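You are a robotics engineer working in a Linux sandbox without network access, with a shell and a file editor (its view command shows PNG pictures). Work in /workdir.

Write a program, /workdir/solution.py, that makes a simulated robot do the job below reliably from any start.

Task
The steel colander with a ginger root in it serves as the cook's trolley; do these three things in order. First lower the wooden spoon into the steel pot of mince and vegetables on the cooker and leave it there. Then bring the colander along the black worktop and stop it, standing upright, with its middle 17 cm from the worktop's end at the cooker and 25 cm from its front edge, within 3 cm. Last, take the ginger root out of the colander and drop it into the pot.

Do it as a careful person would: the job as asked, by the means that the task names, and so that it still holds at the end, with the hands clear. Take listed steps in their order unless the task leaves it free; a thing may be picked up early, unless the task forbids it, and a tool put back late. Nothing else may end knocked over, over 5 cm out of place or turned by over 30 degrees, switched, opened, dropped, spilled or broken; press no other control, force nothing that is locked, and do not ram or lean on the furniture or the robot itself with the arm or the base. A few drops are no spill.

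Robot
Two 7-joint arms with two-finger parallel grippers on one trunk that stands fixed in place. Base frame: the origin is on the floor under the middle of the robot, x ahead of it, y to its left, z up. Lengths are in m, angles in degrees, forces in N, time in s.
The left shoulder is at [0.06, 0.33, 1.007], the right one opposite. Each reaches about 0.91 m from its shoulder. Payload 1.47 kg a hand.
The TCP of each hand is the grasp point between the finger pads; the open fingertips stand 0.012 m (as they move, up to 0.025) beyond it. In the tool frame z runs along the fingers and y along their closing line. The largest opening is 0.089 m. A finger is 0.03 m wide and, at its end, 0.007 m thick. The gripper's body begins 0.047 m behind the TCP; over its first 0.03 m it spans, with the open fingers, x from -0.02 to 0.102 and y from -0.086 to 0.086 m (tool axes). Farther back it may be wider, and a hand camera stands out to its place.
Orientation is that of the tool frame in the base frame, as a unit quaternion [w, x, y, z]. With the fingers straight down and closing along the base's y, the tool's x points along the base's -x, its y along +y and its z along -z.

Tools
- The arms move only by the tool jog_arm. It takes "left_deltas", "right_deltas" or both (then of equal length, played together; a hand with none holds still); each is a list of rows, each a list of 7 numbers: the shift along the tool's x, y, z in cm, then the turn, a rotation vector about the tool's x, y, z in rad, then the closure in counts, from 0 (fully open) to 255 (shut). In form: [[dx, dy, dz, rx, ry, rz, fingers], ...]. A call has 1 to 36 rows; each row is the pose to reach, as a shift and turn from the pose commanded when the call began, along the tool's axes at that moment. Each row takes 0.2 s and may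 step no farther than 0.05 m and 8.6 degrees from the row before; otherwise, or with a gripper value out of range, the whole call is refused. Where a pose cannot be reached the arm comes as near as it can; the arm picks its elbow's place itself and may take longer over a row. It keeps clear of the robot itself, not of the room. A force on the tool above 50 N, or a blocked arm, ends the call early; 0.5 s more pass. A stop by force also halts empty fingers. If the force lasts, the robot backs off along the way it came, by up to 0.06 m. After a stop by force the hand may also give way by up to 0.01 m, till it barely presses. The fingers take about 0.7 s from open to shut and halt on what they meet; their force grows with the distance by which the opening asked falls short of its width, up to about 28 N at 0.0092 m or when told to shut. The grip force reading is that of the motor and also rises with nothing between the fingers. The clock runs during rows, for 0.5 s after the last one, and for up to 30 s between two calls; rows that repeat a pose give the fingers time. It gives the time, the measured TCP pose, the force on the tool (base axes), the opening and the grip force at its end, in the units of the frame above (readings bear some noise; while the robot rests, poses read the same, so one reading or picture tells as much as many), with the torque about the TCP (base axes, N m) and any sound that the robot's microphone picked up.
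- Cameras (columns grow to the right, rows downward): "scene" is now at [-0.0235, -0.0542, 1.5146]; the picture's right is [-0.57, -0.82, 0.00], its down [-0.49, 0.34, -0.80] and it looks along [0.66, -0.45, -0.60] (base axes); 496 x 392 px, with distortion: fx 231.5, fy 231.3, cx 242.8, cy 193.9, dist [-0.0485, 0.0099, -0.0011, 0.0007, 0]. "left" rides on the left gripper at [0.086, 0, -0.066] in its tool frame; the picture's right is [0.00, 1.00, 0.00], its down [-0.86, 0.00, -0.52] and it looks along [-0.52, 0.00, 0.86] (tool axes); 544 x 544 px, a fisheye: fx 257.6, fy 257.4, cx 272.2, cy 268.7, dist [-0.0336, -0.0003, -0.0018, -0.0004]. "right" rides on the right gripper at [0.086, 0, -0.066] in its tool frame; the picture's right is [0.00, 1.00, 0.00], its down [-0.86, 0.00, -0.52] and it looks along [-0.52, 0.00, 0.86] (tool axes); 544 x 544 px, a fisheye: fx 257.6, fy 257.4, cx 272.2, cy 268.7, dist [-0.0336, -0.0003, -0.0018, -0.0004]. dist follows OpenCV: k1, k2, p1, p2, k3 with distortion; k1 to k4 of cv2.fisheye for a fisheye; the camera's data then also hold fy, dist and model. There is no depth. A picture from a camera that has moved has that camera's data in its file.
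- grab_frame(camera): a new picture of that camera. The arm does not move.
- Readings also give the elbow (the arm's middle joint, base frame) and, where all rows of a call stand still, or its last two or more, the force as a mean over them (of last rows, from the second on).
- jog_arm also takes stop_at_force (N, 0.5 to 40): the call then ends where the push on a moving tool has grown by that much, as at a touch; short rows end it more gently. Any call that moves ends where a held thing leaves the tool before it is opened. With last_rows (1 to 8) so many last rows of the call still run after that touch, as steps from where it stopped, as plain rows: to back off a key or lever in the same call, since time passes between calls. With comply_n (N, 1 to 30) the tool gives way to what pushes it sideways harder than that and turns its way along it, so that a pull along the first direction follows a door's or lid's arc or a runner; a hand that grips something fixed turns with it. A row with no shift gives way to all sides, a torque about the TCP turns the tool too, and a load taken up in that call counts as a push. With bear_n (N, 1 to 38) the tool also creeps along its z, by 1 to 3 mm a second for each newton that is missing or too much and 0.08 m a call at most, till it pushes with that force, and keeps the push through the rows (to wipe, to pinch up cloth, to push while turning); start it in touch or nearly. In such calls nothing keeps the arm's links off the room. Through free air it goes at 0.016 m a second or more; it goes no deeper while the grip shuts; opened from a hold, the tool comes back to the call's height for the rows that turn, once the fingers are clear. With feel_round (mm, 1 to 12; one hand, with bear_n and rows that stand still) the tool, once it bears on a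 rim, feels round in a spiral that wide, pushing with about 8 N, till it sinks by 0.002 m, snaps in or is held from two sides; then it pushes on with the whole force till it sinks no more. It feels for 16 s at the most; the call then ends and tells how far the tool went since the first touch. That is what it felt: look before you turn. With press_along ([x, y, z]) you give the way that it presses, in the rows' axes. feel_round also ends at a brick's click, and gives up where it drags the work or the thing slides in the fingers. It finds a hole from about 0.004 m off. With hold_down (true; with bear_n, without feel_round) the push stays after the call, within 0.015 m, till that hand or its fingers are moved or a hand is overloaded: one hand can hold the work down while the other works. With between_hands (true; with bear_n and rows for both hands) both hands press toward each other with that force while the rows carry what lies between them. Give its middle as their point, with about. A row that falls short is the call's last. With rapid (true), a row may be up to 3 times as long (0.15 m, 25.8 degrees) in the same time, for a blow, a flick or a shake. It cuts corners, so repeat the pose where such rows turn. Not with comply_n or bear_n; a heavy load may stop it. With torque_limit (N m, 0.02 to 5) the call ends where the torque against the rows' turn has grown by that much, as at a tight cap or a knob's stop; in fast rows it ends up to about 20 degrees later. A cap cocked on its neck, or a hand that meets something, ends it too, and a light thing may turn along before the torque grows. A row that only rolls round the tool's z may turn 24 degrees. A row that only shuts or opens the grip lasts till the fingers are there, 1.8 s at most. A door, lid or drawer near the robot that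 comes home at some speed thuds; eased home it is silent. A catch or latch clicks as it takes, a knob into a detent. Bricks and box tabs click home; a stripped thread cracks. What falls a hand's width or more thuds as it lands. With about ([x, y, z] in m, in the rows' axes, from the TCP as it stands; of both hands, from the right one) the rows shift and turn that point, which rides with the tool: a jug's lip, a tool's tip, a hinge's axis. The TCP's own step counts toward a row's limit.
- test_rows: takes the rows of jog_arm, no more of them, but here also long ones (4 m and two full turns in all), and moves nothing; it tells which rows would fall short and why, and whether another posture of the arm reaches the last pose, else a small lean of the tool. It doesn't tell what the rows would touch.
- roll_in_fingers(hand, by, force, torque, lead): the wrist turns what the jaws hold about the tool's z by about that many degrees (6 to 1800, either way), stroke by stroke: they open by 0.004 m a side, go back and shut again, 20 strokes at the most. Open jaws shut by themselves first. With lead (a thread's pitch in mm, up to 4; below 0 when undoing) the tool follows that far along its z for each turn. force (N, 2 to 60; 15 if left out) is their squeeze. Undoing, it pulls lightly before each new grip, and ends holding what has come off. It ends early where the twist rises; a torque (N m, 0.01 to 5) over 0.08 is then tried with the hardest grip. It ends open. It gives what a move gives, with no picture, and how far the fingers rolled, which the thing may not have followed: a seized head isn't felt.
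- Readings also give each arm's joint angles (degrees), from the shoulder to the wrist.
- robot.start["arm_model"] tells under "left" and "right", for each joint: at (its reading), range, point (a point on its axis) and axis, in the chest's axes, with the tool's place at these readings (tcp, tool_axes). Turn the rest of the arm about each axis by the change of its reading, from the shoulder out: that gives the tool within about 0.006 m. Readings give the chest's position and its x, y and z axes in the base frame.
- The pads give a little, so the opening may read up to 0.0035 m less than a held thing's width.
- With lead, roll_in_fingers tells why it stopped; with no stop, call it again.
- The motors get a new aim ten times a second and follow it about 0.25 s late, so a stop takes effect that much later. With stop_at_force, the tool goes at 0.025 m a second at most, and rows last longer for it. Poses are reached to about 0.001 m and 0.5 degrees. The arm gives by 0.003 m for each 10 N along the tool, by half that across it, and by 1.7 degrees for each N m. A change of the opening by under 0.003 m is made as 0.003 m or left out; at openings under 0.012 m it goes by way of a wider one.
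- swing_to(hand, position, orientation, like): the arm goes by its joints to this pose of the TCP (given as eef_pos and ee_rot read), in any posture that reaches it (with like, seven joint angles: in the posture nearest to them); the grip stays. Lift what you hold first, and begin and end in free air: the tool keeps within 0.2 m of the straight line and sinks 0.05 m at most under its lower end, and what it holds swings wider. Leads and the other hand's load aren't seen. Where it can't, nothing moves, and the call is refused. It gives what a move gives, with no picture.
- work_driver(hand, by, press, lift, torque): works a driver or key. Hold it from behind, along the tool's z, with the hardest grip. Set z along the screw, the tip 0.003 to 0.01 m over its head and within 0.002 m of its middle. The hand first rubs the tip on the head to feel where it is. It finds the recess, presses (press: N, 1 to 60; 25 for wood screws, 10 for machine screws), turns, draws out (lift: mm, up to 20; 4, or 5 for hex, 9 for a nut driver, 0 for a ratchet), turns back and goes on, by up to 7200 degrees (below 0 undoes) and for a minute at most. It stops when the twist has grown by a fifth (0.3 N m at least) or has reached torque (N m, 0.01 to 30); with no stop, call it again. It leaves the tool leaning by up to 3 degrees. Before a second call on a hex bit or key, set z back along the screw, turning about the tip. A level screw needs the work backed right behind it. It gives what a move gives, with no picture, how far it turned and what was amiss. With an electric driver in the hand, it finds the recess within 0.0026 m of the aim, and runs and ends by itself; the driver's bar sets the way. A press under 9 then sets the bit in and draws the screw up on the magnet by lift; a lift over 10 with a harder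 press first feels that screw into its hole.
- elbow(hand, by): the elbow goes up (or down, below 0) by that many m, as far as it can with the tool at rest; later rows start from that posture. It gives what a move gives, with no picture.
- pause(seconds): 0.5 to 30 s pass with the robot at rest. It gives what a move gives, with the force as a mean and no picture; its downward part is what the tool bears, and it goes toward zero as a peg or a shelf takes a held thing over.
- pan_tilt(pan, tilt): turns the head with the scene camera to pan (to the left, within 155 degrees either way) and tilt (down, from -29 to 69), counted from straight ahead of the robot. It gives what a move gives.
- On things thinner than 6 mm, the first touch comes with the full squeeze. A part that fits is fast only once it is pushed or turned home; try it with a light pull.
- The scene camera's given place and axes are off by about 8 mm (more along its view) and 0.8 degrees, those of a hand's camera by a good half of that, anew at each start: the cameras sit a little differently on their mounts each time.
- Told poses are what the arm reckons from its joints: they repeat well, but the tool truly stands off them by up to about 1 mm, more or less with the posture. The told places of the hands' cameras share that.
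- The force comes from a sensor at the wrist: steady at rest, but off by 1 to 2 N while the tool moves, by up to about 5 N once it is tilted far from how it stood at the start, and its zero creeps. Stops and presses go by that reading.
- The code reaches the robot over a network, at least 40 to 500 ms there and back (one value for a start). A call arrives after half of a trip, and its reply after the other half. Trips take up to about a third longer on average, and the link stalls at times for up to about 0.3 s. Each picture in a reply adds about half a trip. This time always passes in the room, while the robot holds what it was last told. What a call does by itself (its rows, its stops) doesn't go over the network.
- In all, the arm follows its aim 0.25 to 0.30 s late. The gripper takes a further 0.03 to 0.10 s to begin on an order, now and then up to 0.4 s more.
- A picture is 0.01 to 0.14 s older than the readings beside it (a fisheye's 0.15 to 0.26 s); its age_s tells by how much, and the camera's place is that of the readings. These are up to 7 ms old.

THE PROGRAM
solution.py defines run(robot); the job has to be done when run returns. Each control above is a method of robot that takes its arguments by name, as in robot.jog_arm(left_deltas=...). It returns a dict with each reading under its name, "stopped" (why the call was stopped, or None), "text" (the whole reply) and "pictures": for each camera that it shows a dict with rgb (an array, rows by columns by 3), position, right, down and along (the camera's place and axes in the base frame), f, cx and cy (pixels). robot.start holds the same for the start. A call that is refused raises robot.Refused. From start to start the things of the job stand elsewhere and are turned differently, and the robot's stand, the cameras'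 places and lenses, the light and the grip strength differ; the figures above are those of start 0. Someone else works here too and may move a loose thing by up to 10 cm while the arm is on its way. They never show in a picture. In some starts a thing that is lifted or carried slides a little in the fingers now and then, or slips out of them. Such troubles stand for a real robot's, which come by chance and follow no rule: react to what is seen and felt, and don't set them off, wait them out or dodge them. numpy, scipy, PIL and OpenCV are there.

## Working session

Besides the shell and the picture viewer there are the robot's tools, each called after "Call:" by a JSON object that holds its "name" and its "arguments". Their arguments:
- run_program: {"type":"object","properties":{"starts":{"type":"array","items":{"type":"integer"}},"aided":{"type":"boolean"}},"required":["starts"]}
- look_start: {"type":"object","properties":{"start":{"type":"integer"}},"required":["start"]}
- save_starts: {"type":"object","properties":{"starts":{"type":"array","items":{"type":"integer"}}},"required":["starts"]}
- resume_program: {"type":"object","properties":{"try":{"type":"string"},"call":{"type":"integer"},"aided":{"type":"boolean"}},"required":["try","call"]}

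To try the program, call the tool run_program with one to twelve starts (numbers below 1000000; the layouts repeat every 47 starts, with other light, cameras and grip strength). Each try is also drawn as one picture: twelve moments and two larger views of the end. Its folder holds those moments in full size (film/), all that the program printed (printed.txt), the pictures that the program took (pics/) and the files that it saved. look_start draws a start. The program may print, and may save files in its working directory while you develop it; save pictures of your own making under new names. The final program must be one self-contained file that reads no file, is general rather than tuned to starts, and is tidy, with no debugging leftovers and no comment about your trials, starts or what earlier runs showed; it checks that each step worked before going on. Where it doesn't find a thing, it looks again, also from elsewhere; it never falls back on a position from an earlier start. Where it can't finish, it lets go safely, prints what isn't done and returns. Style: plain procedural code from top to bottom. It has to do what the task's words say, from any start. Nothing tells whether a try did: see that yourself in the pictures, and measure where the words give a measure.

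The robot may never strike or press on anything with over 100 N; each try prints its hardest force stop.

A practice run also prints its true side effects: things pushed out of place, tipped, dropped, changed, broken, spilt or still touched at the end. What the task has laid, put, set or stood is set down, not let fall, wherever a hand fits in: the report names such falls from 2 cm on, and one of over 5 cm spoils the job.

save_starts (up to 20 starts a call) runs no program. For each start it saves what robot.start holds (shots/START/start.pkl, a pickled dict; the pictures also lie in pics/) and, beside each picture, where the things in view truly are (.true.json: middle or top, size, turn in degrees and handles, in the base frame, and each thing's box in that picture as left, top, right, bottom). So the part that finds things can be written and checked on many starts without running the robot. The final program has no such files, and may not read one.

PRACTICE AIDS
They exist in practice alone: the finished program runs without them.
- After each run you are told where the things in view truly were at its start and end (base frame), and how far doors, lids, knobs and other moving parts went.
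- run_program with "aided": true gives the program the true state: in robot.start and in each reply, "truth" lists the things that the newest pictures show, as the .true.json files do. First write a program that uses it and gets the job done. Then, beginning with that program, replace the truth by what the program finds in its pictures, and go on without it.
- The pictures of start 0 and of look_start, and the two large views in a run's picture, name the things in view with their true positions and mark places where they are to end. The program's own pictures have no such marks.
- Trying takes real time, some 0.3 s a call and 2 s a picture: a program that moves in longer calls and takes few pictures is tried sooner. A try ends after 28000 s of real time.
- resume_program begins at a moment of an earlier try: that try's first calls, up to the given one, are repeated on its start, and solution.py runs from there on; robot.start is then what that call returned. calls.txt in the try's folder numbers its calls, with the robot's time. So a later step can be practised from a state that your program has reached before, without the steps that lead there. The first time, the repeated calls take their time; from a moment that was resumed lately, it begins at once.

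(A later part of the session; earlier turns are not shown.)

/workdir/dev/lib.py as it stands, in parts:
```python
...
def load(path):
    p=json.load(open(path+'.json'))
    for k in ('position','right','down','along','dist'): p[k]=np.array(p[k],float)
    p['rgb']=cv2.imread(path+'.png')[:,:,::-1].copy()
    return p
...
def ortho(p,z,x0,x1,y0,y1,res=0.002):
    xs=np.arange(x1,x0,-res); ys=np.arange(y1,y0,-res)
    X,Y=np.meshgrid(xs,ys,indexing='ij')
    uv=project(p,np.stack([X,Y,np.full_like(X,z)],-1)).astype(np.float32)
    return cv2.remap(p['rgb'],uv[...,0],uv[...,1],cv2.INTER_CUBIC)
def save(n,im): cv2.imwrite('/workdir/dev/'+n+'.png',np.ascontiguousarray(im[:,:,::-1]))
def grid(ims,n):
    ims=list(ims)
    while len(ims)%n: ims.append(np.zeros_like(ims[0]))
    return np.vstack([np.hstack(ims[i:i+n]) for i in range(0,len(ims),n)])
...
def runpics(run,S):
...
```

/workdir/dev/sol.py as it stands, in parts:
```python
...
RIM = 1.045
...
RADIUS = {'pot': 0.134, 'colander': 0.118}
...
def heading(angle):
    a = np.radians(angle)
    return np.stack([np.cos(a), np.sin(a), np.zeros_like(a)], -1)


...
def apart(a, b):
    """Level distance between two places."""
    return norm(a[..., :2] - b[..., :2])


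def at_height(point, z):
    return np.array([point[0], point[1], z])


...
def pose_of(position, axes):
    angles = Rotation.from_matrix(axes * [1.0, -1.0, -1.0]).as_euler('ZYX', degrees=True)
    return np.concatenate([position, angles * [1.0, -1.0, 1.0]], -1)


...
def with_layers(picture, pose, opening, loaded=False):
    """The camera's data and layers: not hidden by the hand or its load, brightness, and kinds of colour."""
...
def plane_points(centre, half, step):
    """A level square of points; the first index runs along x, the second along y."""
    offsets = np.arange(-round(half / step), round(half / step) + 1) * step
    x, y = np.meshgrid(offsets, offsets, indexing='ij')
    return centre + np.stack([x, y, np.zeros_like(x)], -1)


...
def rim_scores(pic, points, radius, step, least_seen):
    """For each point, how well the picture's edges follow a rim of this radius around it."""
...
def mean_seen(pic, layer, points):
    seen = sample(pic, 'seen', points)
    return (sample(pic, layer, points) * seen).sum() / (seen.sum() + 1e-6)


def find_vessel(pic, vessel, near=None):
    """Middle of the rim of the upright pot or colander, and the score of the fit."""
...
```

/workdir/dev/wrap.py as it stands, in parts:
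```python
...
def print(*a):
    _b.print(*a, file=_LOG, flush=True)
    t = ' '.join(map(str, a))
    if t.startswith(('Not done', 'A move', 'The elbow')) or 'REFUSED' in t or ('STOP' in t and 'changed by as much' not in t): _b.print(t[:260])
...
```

Call:
{"name": "run_program", "arguments": {"starts": [131,132,133,134,135,136,143,137]}}

```text
start 131: the program ran to its end; ended at 103 s after 56 calls; force stops 0; side effects: none; picture: runs/018_start131/film.png
truly, at the start (base frame, m): wooden spoon middle [0.42, 0.168, 0.926], turned -3.0 degrees; steel pot middle [0.754, 0.437, 0.991], turned -150.0 degrees; colander middle [0.38, -0.08, 0.982], turned -90.0 degrees; black worktop top [0.59, -0.56, 0.92], turned -90.0 degrees; ginger root middle [0.47, -0.08, 0.934], turned -90.0 degrees; jar lid middle [0.555, -0.125, 1.02], turned -130.0 degrees; lid middle [0.555, -0.28, 1.187], turned -120.0 degrees; garlic paste jar middle [0.555, -0.125, 0.971], turned -130.0 degrees; sunflower oil bottle middle [0.555, -0.28, 1.056], turned -120.0 degrees
truly, at the end (base frame, m): wooden spoon middle [0.42, 0.168, 0.926], turned -3.0 degrees; steel pot middle [0.754, 0.437, 0.991], turned -150.0 degrees; colander middle [0.38, -0.08, 0.982], turned -90.0 degrees; black worktop top [0.59, -0.56, 0.92], turned -90.0 degrees; ginger root middle [0.47, -0.08, 0.934], turned -90.0 degrees; lid middle [0.555, -0.28, 1.187], turned -120.0 degrees; sunflower oil bottle middle [0.555, -0.28, 1.056], turned -120.0 degrees; spice plate middle [0.38, -0.55, 0.933], turned -90.0 degrees; medium burner cap middle [0.492, 0.431, 0.919], turned -90.0 degrees; onion bowl middle [0.585, -0.405, 0.957], turned -90.0 degrees; jar lid middle [0.555, -0.125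, 1.02], turned -130.0 degrees
truly, parts that move: front right burner knob turns from 0 (shut) to 170 (open) degrees: 0 at the start, 0 to 0 on the way, 0 at the end; back right burner knob turns from 0 (shut) to 170 (open) degrees: 0 at the start, 0 to 0 on the way, 0 at the end; oven temperature knob turns from 0 (shut) to 270 (open) degrees: 0 at the start, 0 to 0 on the way, 0 at the end
Not done: all three steps, as the pot, the colander or the worktop was not found

start 132: the program ran to its end; ended at 257 s after 118 calls; force stops 0; side effects: none; picture: runs/018_start132/film.png
truly, at the start (base frame, m): wooden spoon middle [0.428, -0.329, 0.926], turned 170.0 degrees; steel pot middle [0.754, -0.063, 0.991], turned -150.0 degrees; colander middle [0.38, -0.58, 0.982], turned -90.0 degrees; black worktop top [0.59, -1.06, 0.92], turned -90.0 degrees; ginger root middle [0.47, -0.58, 0.934], turned -90.0 degrees; medium burner cap middle [0.492, -0.069, 0.919], turned -90.0 degrees; back right burner knob middle [0.323, -0.095, 0.828], turned to 0.0 degrees (shut 0.0, open 170.0); front right burner knob middle [0.323, -0.17, 0.828], turned to 0.0 degrees (shut 0.0, open 170.0); pan support middle [0.614, -0.072, 0.918], turned -90.0 degrees; oven temperature knob middle [0.323, 0.118, 0.828], turned to 0.0 degrees (shut 0.0, open 270.0); small burner cap middle [0.492, 0.217, 0.919], turned -90.0 degrees
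truly, at the end (base frame, m): wooden spoon middle [0.778, -0.112, 1.022], turned 114.0 degrees; steel pot middle [0.754, -0.063, 0.991], turned -150.0 degrees; colander middle [0.478, -0.425, 0.982], turned -84.0 degrees; black worktop top [0.59, -1.06, 0.92], turned -90.0 degrees; ginger root middle [0.703, -0.077, 0.989], turned -16.0 degrees; jar lid middle [0.555, -0.625, 1.02], turned -130.0 degrees; small burner cap middle [0.492, 0.217, 0.919], turned -90.0 degrees
truly, parts that move: back right burner knob turns from 0 (shut) to 170 (open) degrees: 0 at the start, 0 to 0 on the way, 0 at the end; front right burner knob turns from 0 (shut) to 170 (open) degrees: 0 at the start, 0 to 0 on the way, 0 at the end; oven temperature knob turns from 0 (shut) to 270 (open) degrees: 0 at the start, 0 to 0 on the way, 0 at the end; top drawer slides from 0 (shut) to 475 (open) mm: 0 at the start, 0 to 0 on the way, 0 at the end; second drawer slides from 0 (shut) to 475 (open) mm: 0 at the start, 0 to 0 on the way, 0 at the end; socket switch turns from -7 (shut) to 7 (open) degrees: -7 at the start, -7 to -7 on the way, -7 at the end
The spoon is in the pot.
The ginger is not in the colander yet.
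The ginger is not in the colander yet.
The colander stands at its place with the ginger.
The ginger is in the pot.
The job is done.

start 133: the program ran to its end; ended at 303 s after 140 calls; force stops 0; side effects: none; picture: runs/018_start133/film.png
truly, at the start (base frame, m): wooden spoon middle [0.487, -0.366, 0.926], turned 22.0 degrees; steel pot middle [0.754, -0.113, 0.991], turned -150.0 degrees; colander middle [0.38, -0.63, 0.982], turned -90.0 degrees; black worktop top [0.59, -1.11, 0.92], turned -90.0 degrees; ginger root middle [0.47, -0.63, 0.934], turned -90.0 degrees; medium burner cap middle [0.492, -0.119, 0.919], turned -90.0 degrees; small burner cap middle [0.492, 0.167, 0.919], turned -90.0 degrees; oven temperature knob middle [0.323, 0.068, 0.828], turned to 0.0 degrees (shut 0.0, open 270.0); back right burner knob middle [0.323, -0.145, 0.828], turned to 0.0 degrees (shut 0.0, open 170.0); pan support middle [0.614, -0.122, 0.918], turned -90.0 degrees
truly, at the end (base frame, m): wooden spoon middle [0.701, -0.067, 1.025], turned -64.0 degrees; steel pot middle [0.754, -0.113, 0.991], turned -150.0 degrees; colander middle [0.477, -0.462, 0.982], turned -90.0 degrees; black worktop top [0.59, -1.11, 0.92], turned -90.0 degrees; ginger root middle [0.78, -0.064, 0.986], turned -12.0 degrees
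truly, parts that move: oven temperature knob turns from 0 (shut) to 270 (open) degrees: 0 at the start, 0 to 0 on the way, 0 at the end; back right burner knob turns from 0 (shut) to 170 (open) degrees: 0 at the start, 0 to 0 on the way, 0 at the end; back left burner knob turns from 0 (shut) to 170 (open) degrees: 0 at the start, 0 to 0 on the way, 0 at the end; front right burner knob turns from 0 (shut) to 170 (open) degrees: 0 at the start, 0 to 0 on the way, 0 at the end; top drawer slides from 0 (shut) to 475 (open) mm: 0 at the start, 0 to 0 on the way, 0 at the end; second drawer slides from 0 (shut) to 475 (open) mm: 0 at the start, 0 to 0 on the way, 0 at the end; socket switch turns from -7 (shut) to 7 (open) degrees: -7 at the start, -7 to -7 on the way, -7 at the end; second socket switch turns from -7 (shut) to 7 (open) degrees: 7 at the start, 7 to 7 on the way, 7 at the end
The spoon is in the pot.
The ginger is not in the colander yet.
The ginger is not in the colander yet.
The ginger is not in the colander yet.
The colander stands at its place with the ginger.
The ginger is in the pot.
The job is done.

start 134: the program ran to its end; ended at 268 s after 120 calls; force stops 0; side effects: none; picture: runs/018_start134/film.png
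truly, at the start (base frame, m): wooden spoon middle [0.467, -0.405, 0.926], turned -18.0 degrees; steel pot middle [0.704, -0.163, 0.991], turned -150.0 degrees; colander middle [0.33, -0.68, 0.982], turned -90.0 degrees; ginger root middle [0.42, -0.68, 0.934], turned -90.0 degrees; small burner cap middle [0.442, 0.117, 0.919], turned -90.0 degrees; medium burner cap middle [0.442, -0.169, 0.919], turned -90.0 degrees; oven temperature knob middle [0.273, 0.018, 0.828], turned to 0.0 degrees (shut 0.0, open 270.0); pan support middle [0.564, 0.116, 0.918], turned -90.0 degrees; pan support middle [0.565, -0.172, 0.918], turned -90.0 degrees; back left burner knob middle [0.273, 0.14, 0.828], turned to 0.0 degrees (shut 0.0, open 170.0); back right burner knob middle [0.273, -0.195, 0.828], turned to 0.0 degrees (shut 0.0, open 170.0)
truly, at the end (base frame, m): wooden spoon middle [0.656, -0.114, 1.023], turned -70.0 degrees; steel pot middle [0.704, -0.163, 0.991], turned -150.0 degrees; colander middle [0.426, -0.516, 0.982], turned -93.0 degrees; ginger root middle [0.745, -0.168, 0.991], turned 54.0 degrees; medium burner cap middle [0.442, -0.169, 0.919], turned -90.0 degrees
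truly, parts that move: oven temperature knob turns from 0 (shut) to 270 (open) degrees: 0 at the start, 0 to 0 on the way, 0 at the end; back left burner knob turns from 0 (shut) to 170 (open) degrees: 0 at the start, 0 to 0 on the way, 0 at the end; back right burner knob turns from 0 (shut) to 170 (open) degrees: 0 at the start, 0 to 0 on the way, 0 at the end; front right burner knob turns from 0 (shut) to 170 (open) degrees: 0 at the start, 0 to 0 on the way, 0 at the end; top drawer slides from 0 (shut) to 475 (open) mm: 0 at the start, 0 to 0 on the way, 0 at the end; second drawer slides from 0 (shut) to 475 (open) mm: 0 at the start, 0 to 0 on the way, 0 at the end; third drawer slides from 0 (shut) to 475 (open) mm: 0 at the start, 0 to 0 on the way, 0 at the end
The spoon is in the pot.
The ginger is not in the colander yet.
The ginger is not in the colander yet.
The colander stands at its place with the ginger.
The ginger is in the pot.
The job is done.

start 135: the program ran to its end; ended at 294 s after 118 calls; force stops 0; side effects: none; picture: runs/018_start135/film.png
truly, at the start (base frame, m): wooden spoon middle [0.444, -0.381, 0.926], turned -25.0 degrees; steel pot middle [0.704, -0.113, 0.991], turned -150.0 degrees; colander middle [0.33, -0.63, 0.982], turned -90.0 degrees; ginger root middle [0.42, -0.63, 0.934], turned -90.0 degrees; jar lid middle [0.505, -0.675, 1.02], turned -130.0 degrees; medium burner cap middle [0.442, -0.119, 0.919], turned -90.0 degrees; garlic paste jar middle [0.505, -0.675, 0.971], turned -130.0 degrees; lid middle [0.505, -0.83, 1.187], turned -120.0 degrees; small burner cap middle [0.442, 0.167, 0.919], turned -90.0 degrees; pan support middle [0.565, -0.122, 0.918], turned -90.0 degrees
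truly, at the end (base frame, m): wooden spoon middle [0.678, -0.054, 1.029], turned -63.0 degrees; steel pot middle [0.704, -0.113, 0.991], turned -150.0 degrees; colander middle [0.436, -0.464, 0.982], turned -90.0 degrees; ginger root middle [0.668, -0.161, 0.984], turned -144.0 degrees; jar lid middle [0.505, -0.675, 1.02], turned -130.0 degrees; small burner cap middle [0.442, 0.167, 0.919], turned -90.0 degrees
truly, parts that move: front right burner knob turns from 0 (shut) to 170 (open) degrees: 0 at the start, 0 to 0 on the way, 0 at the end; back right burner knob turns from 0 (shut) to 170 (open) degrees: 0 at the start, 0 to 0 on the way, 0 at the end; second drawer slides from 0 (shut) to 475 (open) mm: 0 at the start, 0 to 0 on the way, 0 at the end; third drawer slides from 0 (shut) to 475 (open) mm: 0 at the start, 0 to 0 on the way, 0 at the end; cooker switch turns from -9 (shut) to 9 (open) degrees: 9 at the start, 9 to 9 on the way, 9 at the end
The spoon is in the pot.
The ginger is not in the colander yet.
The ginger is not in the colander yet.
The colander stands at its place with the ginger.
The ginger is in the pot.
The job is done.

start 136: the program ran to its end; ended at 348 s after 152 calls; force stops 0; side effects: none; picture: runs/018_start136/film.png
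truly, at the start (base frame, m): wooden spoon middle [0.394, -0.408, 0.926], turned 5.0 degrees; steel pot middle [0.754, -0.113, 0.991], turned -150.0 degrees; colander middle [0.38, -0.63, 0.982], turned -90.0 degrees; black worktop top [0.59, -1.11, 0.92], turned -90.0 degrees; ginger root middle [0.47, -0.63, 0.934], turned -90.0 degrees; medium burner cap middle [0.492, -0.119, 0.919], turned -90.0 degrees; small burner cap middle [0.492, 0.167, 0.919], turned -90.0 degrees; oven temperature knob middle [0.323, 0.068, 0.828], turned to 0.0 degrees (shut 0.0, open 270.0); back right burner knob middle [0.323, -0.145, 0.828], turned to 0.0 degrees (shut 0.0, open 170.0); pan support middle [0.614, -0.122, 0.918], turned -90.0 degrees; front right burner knob middle [0.323, -0.22, 0.828], turned to 0.0 degrees (shut 0.0, open 170.0)
truly, at the end (base frame, m): wooden spoon middle [0.763, -0.059, 1.019], turned -94.0 degrees; steel pot middle [0.754, -0.113, 0.991], turned -150.0 degrees; colander middle [0.486, -0.466, 0.982], turned -90.0 degrees; black worktop top [0.59, -1.11, 0.92], turned -90.0 degrees; ginger root middle [0.7, -0.134, 0.985], turned 4.0 degrees
truly, parts that move: oven temperature knob turns from 0 (shut) to 270 (open) degrees: 0 at the start, 0 to 0 on the way, 0 at the end; back right burner knob turns from 0 (shut) to 170 (open) degrees: 0 at the start, 0 to 0 on the way, 0 at the end; front right burner knob turns from 0 (shut) to 170 (open) degrees: 0 at the start, 0 to 0 on the way, 0 at the end; back left burner knob turns from 0 (shut) to 170 (open) degrees: 0 at the start, 0 to 0 on the way, 0 at the end; top drawer slides from 0 (shut) to 475 (open) mm: 0 at the start, 0 to 0 on the way, 0 at the end; second drawer slides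 from 0 (shut) to 475 (open) mm: 0 at the start, 0 to 0 on the way, 0 at the end; second socket switch turns from -7 (shut) to 7 (open) degrees: 7 at the start, 7 to 7 on the way, 7 at the end; third drawer slides from 0 (shut) to 475 (open) mm: 0 at the start, 0 to 0 on the way, 0 at the end
The spoon is in the pot.
The ginger is not in the colander yet.
The ginger is not in the colander yet.
The colander stands at its place with the ginger.
The ginger is in the pot.
The job is done.

start 143: the program ran to its end; ended at 289 s after 124 calls; force stops 0; side effects: none; picture: runs/018_start143/film.png
truly, at the start (base frame, m): wooden spoon middle [0.475, 0.191, 0.926], turned 174.0 degrees; steel pot middle [0.854, 0.437, 0.991], turned -150.0 degrees; colander middle [0.48, -0.08, 0.982], turned -90.0 degrees; black worktop top [0.69, -0.56, 0.92], turned -90.0 degrees; jar lid middle [0.655, -0.125, 1.02], turned -130.0 degrees; lid middle [0.655, -0.28, 1.187], turned -120.0 degrees
truly, at the end (base frame, m): wooden spoon middle [0.81, 0.485, 1.022], turned -71.0 degrees; steel pot middle [0.854, 0.437, 0.991], turned -150.0 degrees; colander middle [0.576, 0.086, 0.982], turned -89.0 degrees; black worktop top [0.69, -0.56, 0.92], turned -90.0 degrees; ginger root middle [0.882, 0.464, 0.986], turned 35.0 degrees; lid middle [0.655, -0.28, 1.187], turned -120.0 degrees; sunflower oil bottle middle [0.655, -0.28, 1.056], turned -120.0 degrees; spice plate middle [0.48, -0.55, 0.933], turned -90.0 degrees
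truly, parts that move: front right burner knob turns from 0 (shut) to 170 (open) degrees: 0 at the start, 0 to 0 on the way, 0 at the end; back right burner knob turns from 0 (shut) to 170 (open) degrees: 0 at the start, 0 to 0 on the way, 0 at the end; top drawer slides from 0 (shut) to 475 (open) mm: 0 at the start, 0 to 0 on the way, 0 at the end; second drawer slides from 0 (shut) to 475 (open) mm: 0 at the start, 0 to 0 on the way, 0 at the end
The spoon is in the pot.
The ginger is not in the colander yet.
The ginger is not in the colander yet.
The colander stands at its place with the ginger.
The ginger is in the pot.
The job is done.

start 137: the program ran to its end; ended at 315 s after 137 calls; force stops 0; side effects: none; picture: runs/018_start137/film.png
truly, at the start (base frame, m): wooden spoon middle [0.389, -0.384, 0.926], turned 8.0 degrees; steel pot middle [0.704, -0.113, 0.991], turned -150.0 degrees; colander middle [0.33, -0.63, 0.982], turned -90.0 degrees; ginger root middle [0.42, -0.63, 0.934], turned -90.0 degrees; medium burner cap middle [0.442, -0.119, 0.919], turned -90.0 degrees; small burner cap middle [0.442, 0.167, 0.919], turned -90.0 degrees; pan support middle [0.565, -0.122, 0.918], turned -90.0 degrees; oven temperature knob middle [0.273, 0.068, 0.828], turned to 0.0 degrees (shut 0.0, open 270.0); back right burner knob middle [0.273, -0.145, 0.828], turned to 0.0 degrees (shut 0.0, open 170.0); front right burner knob middle [0.273, -0.22, 0.828], turned to 0.0 degrees (shut 0.0, open 170.0); pan support middle [0.564, 0.166, 0.918], turned -90.0 degrees
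truly, at the end (base frame, m): wooden spoon middle [0.703, -0.177, 1.024], turned 111.0 degrees; steel pot middle [0.704, -0.113, 0.991], turned -150.0 degrees; colander middle [0.436, -0.461, 0.982], turned -90.0 degrees; ginger root middle [0.776, -0.09, 0.991], turned 169.0 degrees; jar lid middle [0.505, -0.675, 1.02], turned -130.0 degrees; small burner cap middle [0.442, 0.167, 0.919], turned -90.0 degrees
truly, parts that move: oven temperature knob turns from 0 (shut) to 270 (open) degrees: 0 at the start, 0 to 0 on the way, 0 at the end; back right burner knob turns from 0 (shut) to 170 (open) degrees: 0 at the start, 0 to 0 on the way, 0 at the end; front right burner knob turns from 0 (shut) to 170 (open) degrees: 0 at the start, 0 to 0 on the way, 0 at the end; back left burner knob turns from 0 (shut) to 170 (open) degrees: 0 at the start, 0 to 0 on the way, 0 at the end; top drawer slides from 0 (shut) to 475 (open) mm: 0 at the start, 0 to 0 on the way, 0 at the end; second drawer slides from 0 (shut) to 475 (open) mm: 0 at the start, 0 to 0 on the way, 0 at the end; third drawer slides from 0 (shut) to 475 (open) mm: 0 at the start, 0 to 0 on the way, 0 at the end
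The spoon is in the pot.
The ginger is not in the colander yet.
The ginger is not in the colander yet.
The colander stands at its place with the ginger.
The ginger is in the pot.
The job is done.
```

```bash
cd /workdir; ls runs/018_start131 runs/018_start131/pics | head -70; cat dev/lib.py; cat dev/sheet.py
```

```text
runs/018_start131:
calls.txt
film
film.png
pics
printed.txt
solution.py

runs/018_start131/pics:
000_left.json
000_left.png
000_right.json
000_right.png
000_scene.json
000_scene.png
007_left.json
007_left.png
008_right.json
008_right.png
010_left.json
010_left.png
014_right.json
014_right.png
019_left.json
019_left.png
024_right.json
024_right.png
027_right.json
027_right.png
029_right.json
029_right.png
032_right.json
032_right.png
035_right.json
035_right.png
038_right.json
038_right.png
041_right.json
041_right.png
043_right.json
043_right.png
047_right.json
047_right.png
050_right.json
050_right.png
055_left.json
055_left.png
059_right.json
059_right.png
062_left.json
062_left.png
066_right.json
066_right.png
070_left.json
070_left.png
import json,pickle,numpy as np,cv2
def load(path):
    p=json.load(open(path+'.json'))
    for k in ('position','right','down','along','dist'): p[k]=np.array(p[k],float)
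    p['rgb']=cv2.imread(path+'.png')[:,:,::-1].copy()
    return p
def start(s): return pickle.load(open(f'/workdir/shots/{s}/start.pkl','rb'))
def truth(s):
    T={}
    for c in ('scene','left','right'):
        for t in json.load(open(f'/workdir/shots/{s}/pics/000_{c}.true.json'))['things']:
            T.setdefault(t['name'],t)
    return T
def project(p,P):
    P=np.asarray(P,float)
    d=P-p['position']
    x,y,z=d@p['right'],d@p['down'],d@p['along']
    k=p['dist']
    if p['model']=='fisheye':
        r=np.hypot(x,y)+1e-12; t=np.arctan2(r,z); t2=t*t
        td=t*(1+t2*(k[0]+t2*(k[1]+t2*(k[2]+t2*k[3]))))
        u,v=x/r*td,y/r*td
    else:
        z=np.maximum(z,1e-3); a,b=x/z,y/z; r2=np.minimum(a*a+b*b,4)
        s=1+r2*(k[0]+r2*(k[1]+r2*k[4]))
        u=a*s+2*k[2]*a*b+k[3]*(r2+2*a*a); v=b*s+k[2]*(r2+2*b*b)+2*k[3]*a*b
    return np.stack([p['cx']+p['f']*u,p['cy']+p['fy']*v],-1)
def ortho(p,z,x0,x1,y0,y1,res=0.002):
    xs=np.arange(x1,x0,-res); ys=np.arange(y1,y0,-res)
    X,Y=np.meshgrid(xs,ys,indexing='ij')
    uv=project(p,np.stack([X,Y,np.full_like(X,z)],-1)).astype(np.float32)
    return cv2.remap(p['rgb'],uv[...,0],uv[...,1],cv2.INTER_CUBIC)
def save(n,im): cv2.imwrite('/workdir/dev/'+n+'.png',np.ascontiguousarray(im[:,:,::-1]))
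def grid(ims,n):
    ims=list(ims)
    while len(ims)%n: ims.append(np.zeros_like(ims[0]))
    return np.vstack([np.hstack(ims[i:i+n]) for i in range(0,len(ims),n)])
def plane(p,o,u,v,ur,vr,res,gamma=0.7,step=.02):
    a=np.arange(*ur,res); b=np.arange(vr[1],vr[0],-res)
    A,B=np.meshgrid(a,b)
    P=np.array(o)+A[...,None]*np.array(u)+B[...,None]*np.array(v)
    uv=project(p,P).astype(np.float32)
    im=cv2.remap(p['rgb'],uv[...,0],uv[...,1],cv2.INTER_CUBIC)
    im=(255*(im/255.)**gamma).astype(np.uint8)
    for t in np.arange(np.ceil(ur[0]/step)*step,ur[1],step):
        x=min(im.shape[1]-1,int(round((t-ur[0])/res))); im[::6,x]=(255,0,0); cv2.putText(im,f'{t*100:.0f}',(x,12),0,0.35,(255,255,0),1)
    for t in np.arange(np.ceil(vr[0]/step)*step,vr[1],step):
        y=min(im.shape[0]-1,int(round((vr[1]-t)/res))); im[y,::6]=(255,0,0); cv2.putText(im,f'{t*100:.0f}',(0,y),0,0.35,(255,255,0),1)
    return im
def runpics(run,S):
    import glob
    d=sorted(glob.glob(f'/workdir/runs/{run}*'))[0]
    meta=pickle.load(open(d+'/meta.pkl','rb'))
    fs=[f[:-4] for f in sorted(glob.glob(d+'/pics/*.png')) if '/000_' not in f]
    out=[]
    for m,f in zip(meta,fs):
        p=load(f); assert np.abs(p['position']-m['pos']).max()<2e-3,(f,p['position'],m['pos'])
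        q=S.with_layers(p,m['pose'],m['width'],0.06<m['width']<0.08 or 0.004<m['width']<0.025); q['rgb']=p['rgb']; q['meta']=m; q['file']=f; q['model']='fisheye'
        q['truth']={t['name']:t for t in (m['truth'] or [])}
        out.append(q)
    return out
import sys,glob,os
from lib import *
run=sys.argv[1]; n=int(sys.argv[2]); sc=float(sys.argv[3])
fs=sorted(glob.glob(f'/workdir/runs/{run}*/pics/*.png'))
if len(sys.argv)>4: fs=eval('fs['+sys.argv[4]+']') if ':' in sys.argv[4] else [fs[int(i)] for i in sys.argv[4].split(',')]
ims=[]
for f in fs:
    a=cv2.imread(f)[:,:,::-1]; b=np.zeros((544,544,3),np.uint8); b[:a.shape[0],:a.shape[1]]=a
    b=cv2.resize(b,None,fx=sc,fy=sc,interpolation=cv2.INTER_AREA if sc<1 else cv2.INTER_CUBIC)
    cv2.putText(b,os.path.basename(f)[:-4],(2,14),0,0.45,(255,255,0),1); ims.append(b)
save('v',grid(ims,n))
```

View /workdir/runs/018_start131/film.png

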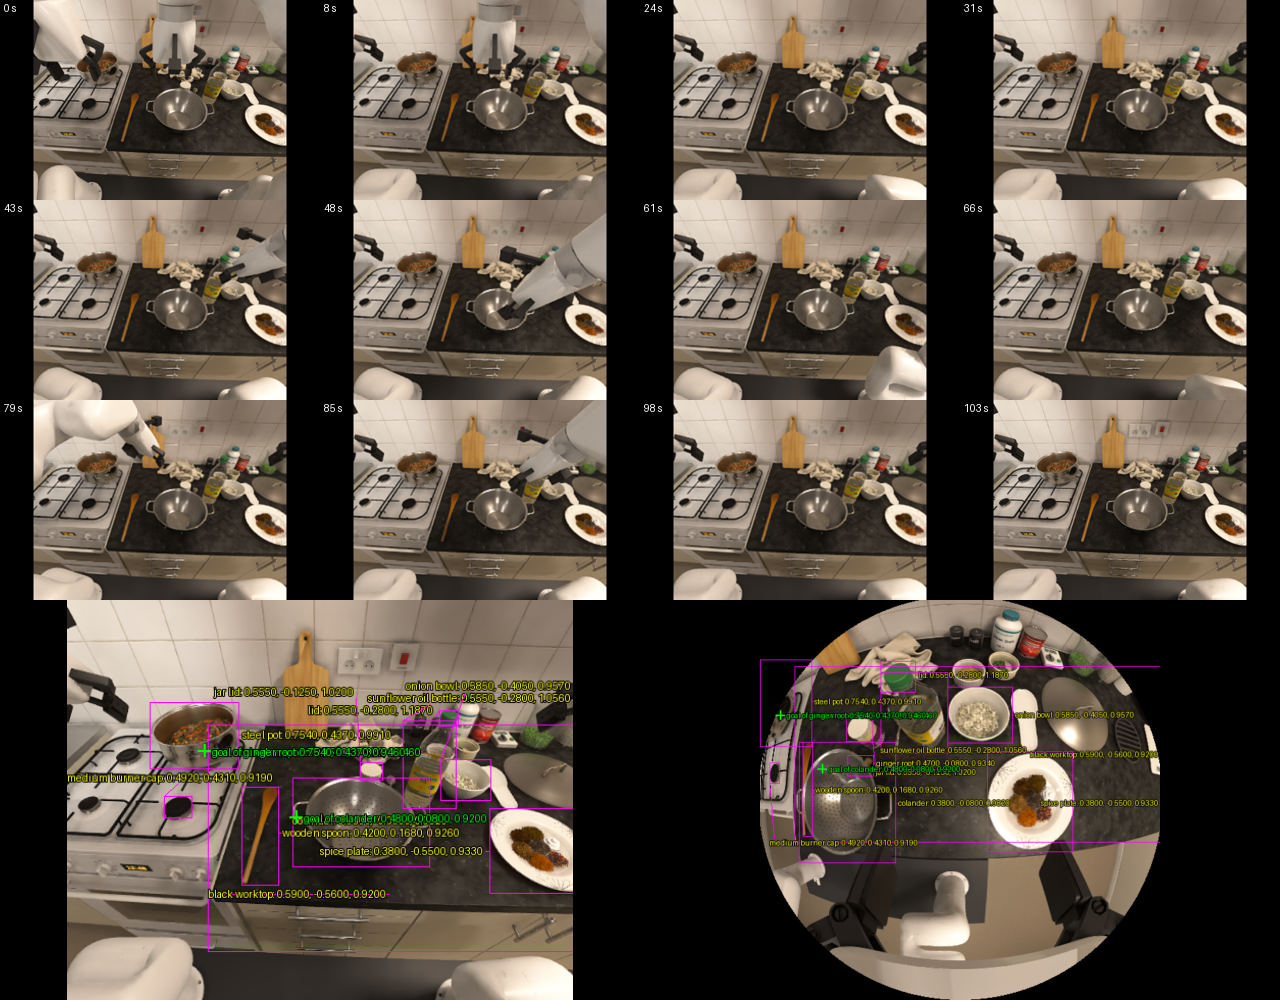

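```bash
cd /workdir/dev; cat >> lib.py <<'EOF'
def rawpics(run,S):
    """Pictures of a run without the wrapper: pose from the camera's data."""
    import glob
    d=sorted(glob.glob(f'/workdir/runs/{run}*'))[0]
    out=[]
    for f in sorted(glob.glob(d+'/pics/*.png')):
        if '/000_' in f: continue
        p=load(f[:-4]); c,s=0.857,0.515
        X=-c*p['down']-s*p['along']; Z=-s*p['down']+c*p['along']; A=np.column_stack([X,p['right'],Z])
        u,_,vt=np.linalg.svd(A); A=u@vt
        pose=S.pose_of(p['position']-A@S.CAMERA_IN_TOOL,A)
        q=S.with_layers(p,pose,S.OPEN); q['rgb']=p['rgb']; q['file']=f; q['model']='fisheye'; q['pose']=pose
        out.append(q)
    return out
EOF
cat > t16.py <<'EOF'
import sol as S,sys
from lib import *
P=rawpics(sys.argv[1],S)
for p in P:
    print(p['file'][-14:],np.round(p['position'],2),[ (v,None if r[0] is None else np.round(r[0],3).tolist(),round(float(r[1]),2)) for v in S.RADIUS for r in [S.find_vessel(p,v)]])
EOF
python t16.py 018_start131; python sheet.py 018_start131 5 0.5 3:13
```

```text
s/007_left.png [0.39 0.37 1.4 ] [('pot', [0.751, 0.429, 1.045], 0.49), ('colander', [0.383, -0.068, 1.045], 0.66)]
/008_right.png [ 0.39 -0.37  1.4 ] [('pot', None, 0.0), ('colander', [0.38, -0.081, 1.045], 0.54)]
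s/010_left.png [0.71 0.43 1.34] [('pot', [0.756, 0.434, 1.045], 0.66), ('colander', [0.611, -0.11, 1.045], 0.29)]
/014_right.png [ 0.35 -0.09  1.35] [('pot', None, 0.0), ('colander', [0.598, -0.58, 1.045], 0.45)]
s/019_left.png [0.35 0.11 1.34] [('pot', [0.752, 0.431, 1.045], 0.56), ('colander', [0.383, -0.076, 1.045], 0.74)]
/024_right.png [ 0.35 -0.1   1.35] [('pot', None, 0.0), ('colander', [0.597, -0.58, 1.045], 0.45)]
/027_right.png [ 0.38 -0.22  1.35] [('pot', None, 0.0), ('colander', [0.382, -0.082, 1.045], 0.51)]
/029_right.png [ 0.35 -0.11  1.35] [('pot', None, 0.0), ('colander', [0.597, -0.581, 1.045], 0.46)]
/032_right.png [ 0.25 -0.05  1.35] [('pot', None, 0.0), ('colander', [0.387, -0.075, 1.045], 0.41)]
/035_right.png [ 0.5  -0.09  1.35] [('pot', [0.761, 0.44, 1.045], 0.33), ('colander', [0.386, -0.088, 1.045], 0.52)]
/038_right.png [ 0.35 -0.11  1.35] [('pot', None, 0.0), ('colander', [0.598, -0.581, 1.045], 0.47)]
/041_right.png [ 0.48 -0.87  1.34] [('pot', None, 0.0), ('colander', [0.802, -1.238, 1.045], 0.35)]
/043_right.png [ 0.47 -0.58  1.34] [('pot', None, 0.0), ('colander', None, 0.0)]
/047_right.png [ 0.46 -0.3   1.35] [('pot', None, 0.0), ('colander', [0.382, -0.079, 1.045], 0.65)]
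/050_right.png [ 0.35 -0.1   1.35] [('pot', None, 0.0), ('colander', [0.597, -0.579, 1.045], 0.45)]
s/055_left.png [0.47 0.02 1.35] [('pot', [0.755, 0.429, 1.045], 0.56), ('colander', [0.385, -0.077, 1.045], 0.76)]
/059_right.png [ 0.36 -0.1   1.35] [('pot', None, 0.0), ('colander', [0.598, -0.58, 1.045], 0.44)]
s/062_left.png [0.46 0.3  1.35] [('pot', [0.755, 0.439, 1.045], 0.48), ('colander', [0.384, -0.07, 1.045], 0.69)]
/066_right.png [ 0.35 -0.1   1.35] [('pot', None, 0.0), ('colander', [0.597, -0.576, 1.045], 0.45)]
s/070_left.png [0.47 0.58 1.35] [('pot', [0.748, 0.437, 1.045], 0.52), ('colander', [0.577, 1.063, 1.045], 0.31)]
```

View /workdir/dev/v.png

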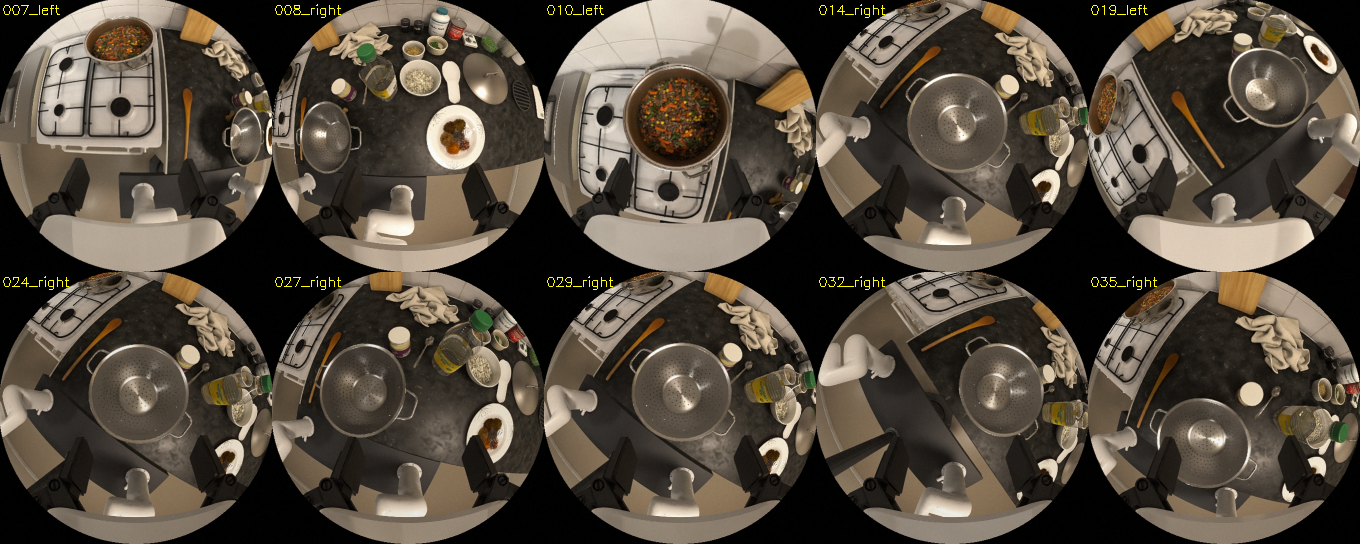

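```bash
cd /workdir/dev; cat > t17.py <<'EOF'
import sol as S,sys
from lib import *
P=rawpics('018_start131',S); c=np.array([0.38,-0.08,1.045]); ims=[]
for p in P:
    r=S.find_vessel(p,'colander',c)
    around=S.heading(np.arange(0,360.,5)); inside=c+np.linspace(0.3,0.85,12)[:,None,None]*0.118*around
    print(p['file'][-14:],np.round(p['position'],2),None if r[0] is None else np.round(r[0],3).tolist(),round(float(r[1]),2),'vivid %.2f white %.2f'%(S.mean_seen(p,'vivid',inside),S.mean_seen(p,'white',inside[6:])))
for i in (3,4,8,14):
    ims.append(ortho(P[i],1.045,0.22,0.54,-0.24,0.08,0.001))
save('v',grid(ims,4))
EOF
python t17.py; cat t11.py
```

```text
s/007_left.png [0.39 0.37 1.4 ] [0.382, -0.068, 1.045] 0.66 vivid 0.00 white 0.07
/008_right.png [ 0.39 -0.37  1.4 ] [0.38, -0.081, 1.045] 0.54 vivid 0.00 white 0.00
s/010_left.png [0.71 0.43 1.34] None 0.0 vivid 0.00 white 0.00
/014_right.png [ 0.35 -0.09  1.35] [0.384, -0.084, 1.045] 0.39 vivid 0.00 white 0.00
s/019_left.png [0.35 0.11 1.34] [0.383, -0.076, 1.045] 0.74 vivid 0.00 white 0.04
/024_right.png [ 0.35 -0.1   1.35] [0.384, -0.084, 1.045] 0.4 vivid 0.00 white 0.00
/027_right.png [ 0.38 -0.22  1.35] [0.382, -0.082, 1.045] 0.51 vivid 0.00 white 0.01
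/029_right.png [ 0.35 -0.11  1.35] [0.384, -0.083, 1.045] 0.4 vivid 0.00 white 0.00
/032_right.png [ 0.25 -0.05  1.35] [0.386, -0.076, 1.045] 0.41 vivid 0.00 white 0.01
/035_right.png [ 0.5  -0.09  1.35] [0.385, -0.089, 1.045] 0.52 vivid 0.00 white 0.01
/038_right.png [ 0.35 -0.11  1.35] [0.384, -0.083, 1.045] 0.41 vivid 0.00 white 0.00
/041_right.png [ 0.48 -0.87  1.34] None 0.0 vivid 0.00 white 0.00
/043_right.png [ 0.47 -0.58  1.34] [0.38, -0.07, 1.045] 0.34 vivid 0.00 white 0.01
/047_right.png [ 0.46 -0.3   1.35] [0.382, -0.079, 1.045] 0.65 vivid 0.00 white 0.01
/050_right.png [ 0.35 -0.1   1.35] [0.384, -0.083, 1.045] 0.4 vivid 0.00 white 0.00
s/055_left.png [0.47 0.02 1.35] [0.385, -0.076, 1.045] 0.76 vivid 0.00 white 0.03
/059_right.png [ 0.36 -0.1   1.35] [0.384, -0.083, 1.045] 0.41 vivid 0.00 white 0.00
s/062_left.png [0.46 0.3  1.35] [0.384, -0.07, 1.045] 0.69 vivid 0.00 white 0.07
/066_right.png [ 0.35 -0.1   1.35] [0.38, -0.081, 1.045] 0.42 vivid 0.00 white 0.00
s/070_left.png [0.47 0.58 1.35] None 0.0 vivid 0.00 white 0.04
import sys,glob,os,time,collections
import sol as S
from sol import *
from lib import runpics
R=collections.defaultdict(list)
for r in sorted(sum([glob.glob('../runs/%s*'%a) for a in sys.argv[1:]],[])):
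    r=os.path.basename(r); P=runpics(r,S); last={}
    for p in P:
        for k,v in p['truth'].items(): last.setdefault(k,v)
    for i,p in enumerate(P):
        last.update(p['truth']); who=p['meta']['who']; w=p['meta']['width']
        load='ginger' if .06<w<.08 else 'spoon' if .004<w<.025 else ''
        for v,n in (('pot','steel pot'),('colander','colander')):
            c=np.array(last[n]['centre']); d=apart(p['position'],c)
            if 'look_at' in who:
                m,sc=find_vessel(p,v); R[(v,'any',load,'near' if d<.2 else 'far')].append((sc,1000*apart(m,c) if m is not None else -1,r[-7:],i))
            if d>.6 or p['position'][2]<RIM+.03 or ('look_at' in who and i%2): continue
            m,sc=find_vessel(p,v,c+[.03,-.02,0])
            R[(v,'look' if 'look_at' in who else 'hover',load,'near' if d<.2 else 'far')].append((sc,1000*apart(m,c) if m is not None else -1,r[-7:],i))
for k in sorted(R):
    a=np.array([x[:2] for x in R[k]]); good=(a[:,1]>=0)&(a[:,1]<22)
    print(k,'n',len(a),'good',good.sum(),('score %.2f/%.2f err %.0f/%.0f'%(a[good,0].min(),np.median(a[good,0]),np.median(a[good,1]),a[good,1].max()) if good.any() else ''),'BAD',[(round(float(x[0]),2),int(x[1]),x[2],x[3]) for x in sorted(R[k],reverse=True) if x[1]>=22][:3])
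```

View /workdir/dev/v.png

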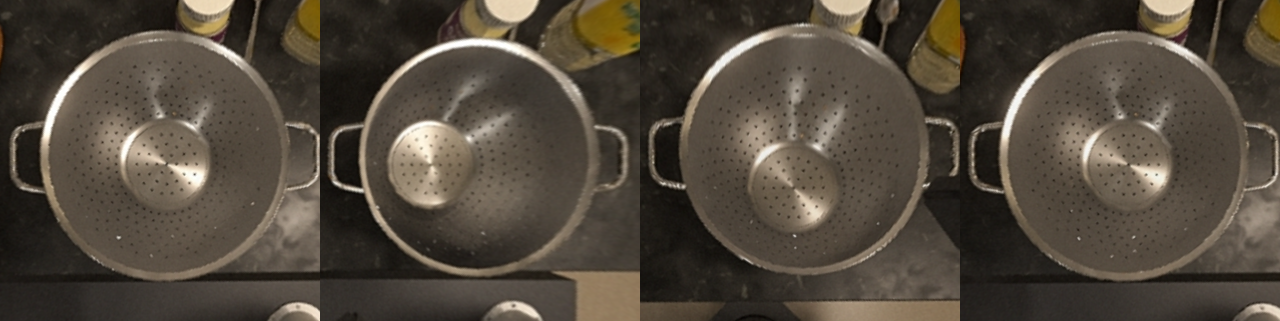

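```bash
cd /workdir/dev; cat > t18.py <<'EOF'
import sys,glob,os,collections
import sol as S
from sol import *
from lib import runpics,rawpics
DZ=[-0.02,-0.015,-0.01,-0.005,0,0.005,0.01,0.015,0.02]
def prof(p,c,v):
    out=[]
    for dz in DZ:
        close=plane_points(at_height(c,RIM+dz),RADIUS[v]+0.04,0.0015)
        f=rim_scores(p,close,RADIUS[v],0.0015,0.35)*(apart(close,c)<0.025)
        out.append((f.max(),1000*apart(close[np.unravel_index(f.argmax(),f.shape)],c)))
    return np.array(out)
for r in sorted(sum([glob.glob('../runs/%s*'%a) for a in sys.argv[1:]],[])):
    r=os.path.basename(r)
    try: P=runpics(r,S)
    except Exception as e: continue
    last={}
    for p in P:
        for k,v in p['truth'].items(): last.setdefault(k,v)
    done=set()
    for i,p in enumerate(P):
        last.update(p['truth']); who=p['meta']['who']
        for v,n in (('pot','steel pot'),('colander','colander')):
            if n not in last: continue
            c=np.array(last[n]['centre']); d=apart(p['position'],c)
            key=(v,p['meta']['hand'],'look' if 'look_at' in who else who.split('<')[0])
            if key in done or not ('look_at' in who and d<0.12 or who.startswith('colander_in_place') and v=='colander'): continue
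            done.add(key); a=prof(p,c,v)
            print(r[-7:],key[0][:3],key[1][0],key[2][:4],' '.join('%.2f'%x for x in a[:,0]),'best',DZ[a[:,0].argmax()],'err0 %.0f errb %.0f'%(a[4,1],a[a[:,0].argmax(),1]))
EOF
python t18.py 015 016_start21 016_start23 016_start24 016_start26 017 | sort -k2,2 -k4,4 -s
```

```text
start20 col r cola 0.35 0.38 0.43 0.53 0.62 0.60 0.52 0.44 0.37 best 0 err0 5 errb 5
start22 col r cola 0.40 0.45 0.56 0.63 0.60 0.53 0.44 0.35 0.37 best -0.005 err0 3 errb 2
start25 col r cola 0.34 0.37 0.41 0.45 0.57 0.66 0.61 0.56 0.45 best 0.005 err0 5 errb 6
start27 col r cola 0.37 0.41 0.47 0.60 0.64 0.58 0.48 0.39 0.36 best 0 err0 8 errb 8
start28 col r cola 0.46 0.56 0.69 0.68 0.61 0.53 0.44 0.37 0.38 best -0.01 err0 2 errb 1
start29 col r cola 0.44 0.51 0.64 0.67 0.58 0.50 0.42 0.37 0.38 best -0.005 err0 3 errb 3
start30 col r cola 0.40 0.45 0.56 0.65 0.61 0.54 0.45 0.37 0.36 best -0.005 err0 3 errb 5
_start7 col r cola 0.37 0.40 0.45 0.56 0.65 0.63 0.54 0.44 0.37 best 0 err0 2 errb 2
start11 col r look 0.45 0.52 0.58 0.64 0.66 0.63 0.55 0.45 0.37 best 0 err0 3 errb 3
start13 col r look 0.53 0.60 0.65 0.67 0.66 0.60 0.49 0.41 0.34 best -0.005 err0 5 errb 5
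start17 col r look 0.49 0.58 0.65 0.72 0.71 0.64 0.53 0.43 0.34 best -0.005 err0 6 errb 5
start19 col r look 0.46 0.55 0.63 0.71 0.73 0.68 0.57 0.46 0.36 best 0 err0 4 errb 4
_start2 col r look 0.34 0.38 0.48 0.56 0.62 0.69 0.71 0.66 0.58 best 0.01 err0 8 errb 10
_start2 col l look 0.33 0.36 0.48 0.55 0.62 0.68 0.67 0.58 0.47 best 0.005 err0 3 errb 5
_start7 col r look 0.35 0.38 0.48 0.55 0.61 0.67 0.65 0.58 0.48 best 0.005 err0 4 errb 4
start21 col r look 0.40 0.50 0.58 0.65 0.71 0.68 0.59 0.48 0.38 best 0 err0 10 errb 10
start23 col r look 0.38 0.51 0.59 0.65 0.69 0.70 0.67 0.59 0.48 best 0.005 err0 8 errb 8
start24 col r look 0.51 0.58 0.64 0.68 0.69 0.64 0.55 0.44 0.35 best 0 err0 0 errb 0
start26 col r look 0.55 0.62 0.67 0.69 0.67 0.59 0.48 0.39 0.35 best -0.005 err0 8 errb 8
start20 col r look 0.33 0.34 0.41 0.49 0.56 0.61 0.65 0.62 0.54 best 0.01 err0 3 errb 3
start22 col r look 0.36 0.43 0.51 0.58 0.64 0.66 0.61 0.52 0.41 best 0.005 err0 2 errb 2
start25 col r look 0.35 0.36 0.38 0.51 0.58 0.65 0.70 0.69 0.63 best 0.01 err0 3 errb 2
start27 col r look 0.33 0.34 0.40 0.49 0.57 0.63 0.66 0.61 0.51 best 0.01 err0 5 errb 5
start28 col r look 0.47 0.55 0.62 0.69 0.70 0.66 0.57 0.46 0.36 best 0 err0 3 errb 3
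start29 col r look 0.45 0.53 0.60 0.67 0.69 0.65 0.56 0.45 0.36 best 0 err0 3 errb 3
start30 col r look 0.41 0.49 0.55 0.60 0.64 0.62 0.56 0.46 0.38 best 0 err0 5 errb 5
_start7 col r look 0.35 0.37 0.47 0.55 0.61 0.67 0.66 0.59 0.48 best 0.005 err0 3 errb 4
start11 pot r look 0.76 0.75 0.68 0.66 0.63 0.57 0.51 0.45 0.41 best -0.02 err0 3 errb 5
start13 pot r look 0.74 0.68 0.66 0.61 0.59 0.55 0.49 0.48 0.45 best -0.02 err0 7 errb 5
start17 pot r look 0.74 0.76 0.73 0.71 0.66 0.61 0.53 0.45 0.41 best -0.015 err0 3 errb 4
start19 pot r look 0.73 0.76 0.73 0.70 0.65 0.61 0.55 0.46 0.41 best -0.015 err0 8 errb 6
_start2 pot l look 0.66 0.72 0.76 0.72 0.70 0.66 0.61 0.54 0.44 best -0.01 err0 5 errb 5
_start7 pot r look 0.70 0.75 0.77 0.74 0.71 0.67 0.63 0.60 0.52 best -0.01 err0 9 errb 4
start21 pot r look 0.70 0.76 0.75 0.72 0.69 0.64 0.57 0.47 0.41 best -0.015 err0 9 errb 9
start23 pot r look 0.72 0.74 0.72 0.68 0.64 0.60 0.56 0.52 0.46 best -0.015 err0 13 errb 10
start24 pot r look 0.73 0.69 0.66 0.63 0.59 0.54 0.48 0.45 0.41 best -0.02 err0 7 errb 3
start26 pot r look 0.73 0.67 0.65 0.62 0.57 0.52 0.44 0.42 0.36 best -0.02 err0 3 errb 6
start20 pot r look 0.61 0.71 0.74 0.74 0.68 0.65 0.62 0.58 0.52 best -0.005 err0 4 errb 4
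start22 pot r look 0.70 0.73 0.74 0.69 0.68 0.63 0.58 0.53 0.47 best -0.01 err0 5 errb 2
start25 pot r look 0.58 0.69 0.73 0.75 0.72 0.69 0.66 0.60 0.55 best -0.005 err0 1 errb 1
start27 pot r look 0.61 0.69 0.74 0.76 0.73 0.70 0.65 0.61 0.52 best -0.005 err0 7 errb 6
start28 pot r look 0.75 0.75 0.72 0.69 0.64 0.59 0.54 0.47 0.45 best -0.02 err0 5 errb 5
start29 pot r look 0.73 0.73 0.69 0.66 0.63 0.59 0.54 0.49 0.47 best -0.02 err0 9 errb 5
start30 pot r look 0.74 0.74 0.69 0.65 0.62 0.58 0.53 0.46 0.43 best -0.015 err0 9 errb 3
_start7 pot r look 0.70 0.75 0.77 0.73 0.70 0.67 0.63 0.59 0.50 best -0.01 err0 7 errb 3
```

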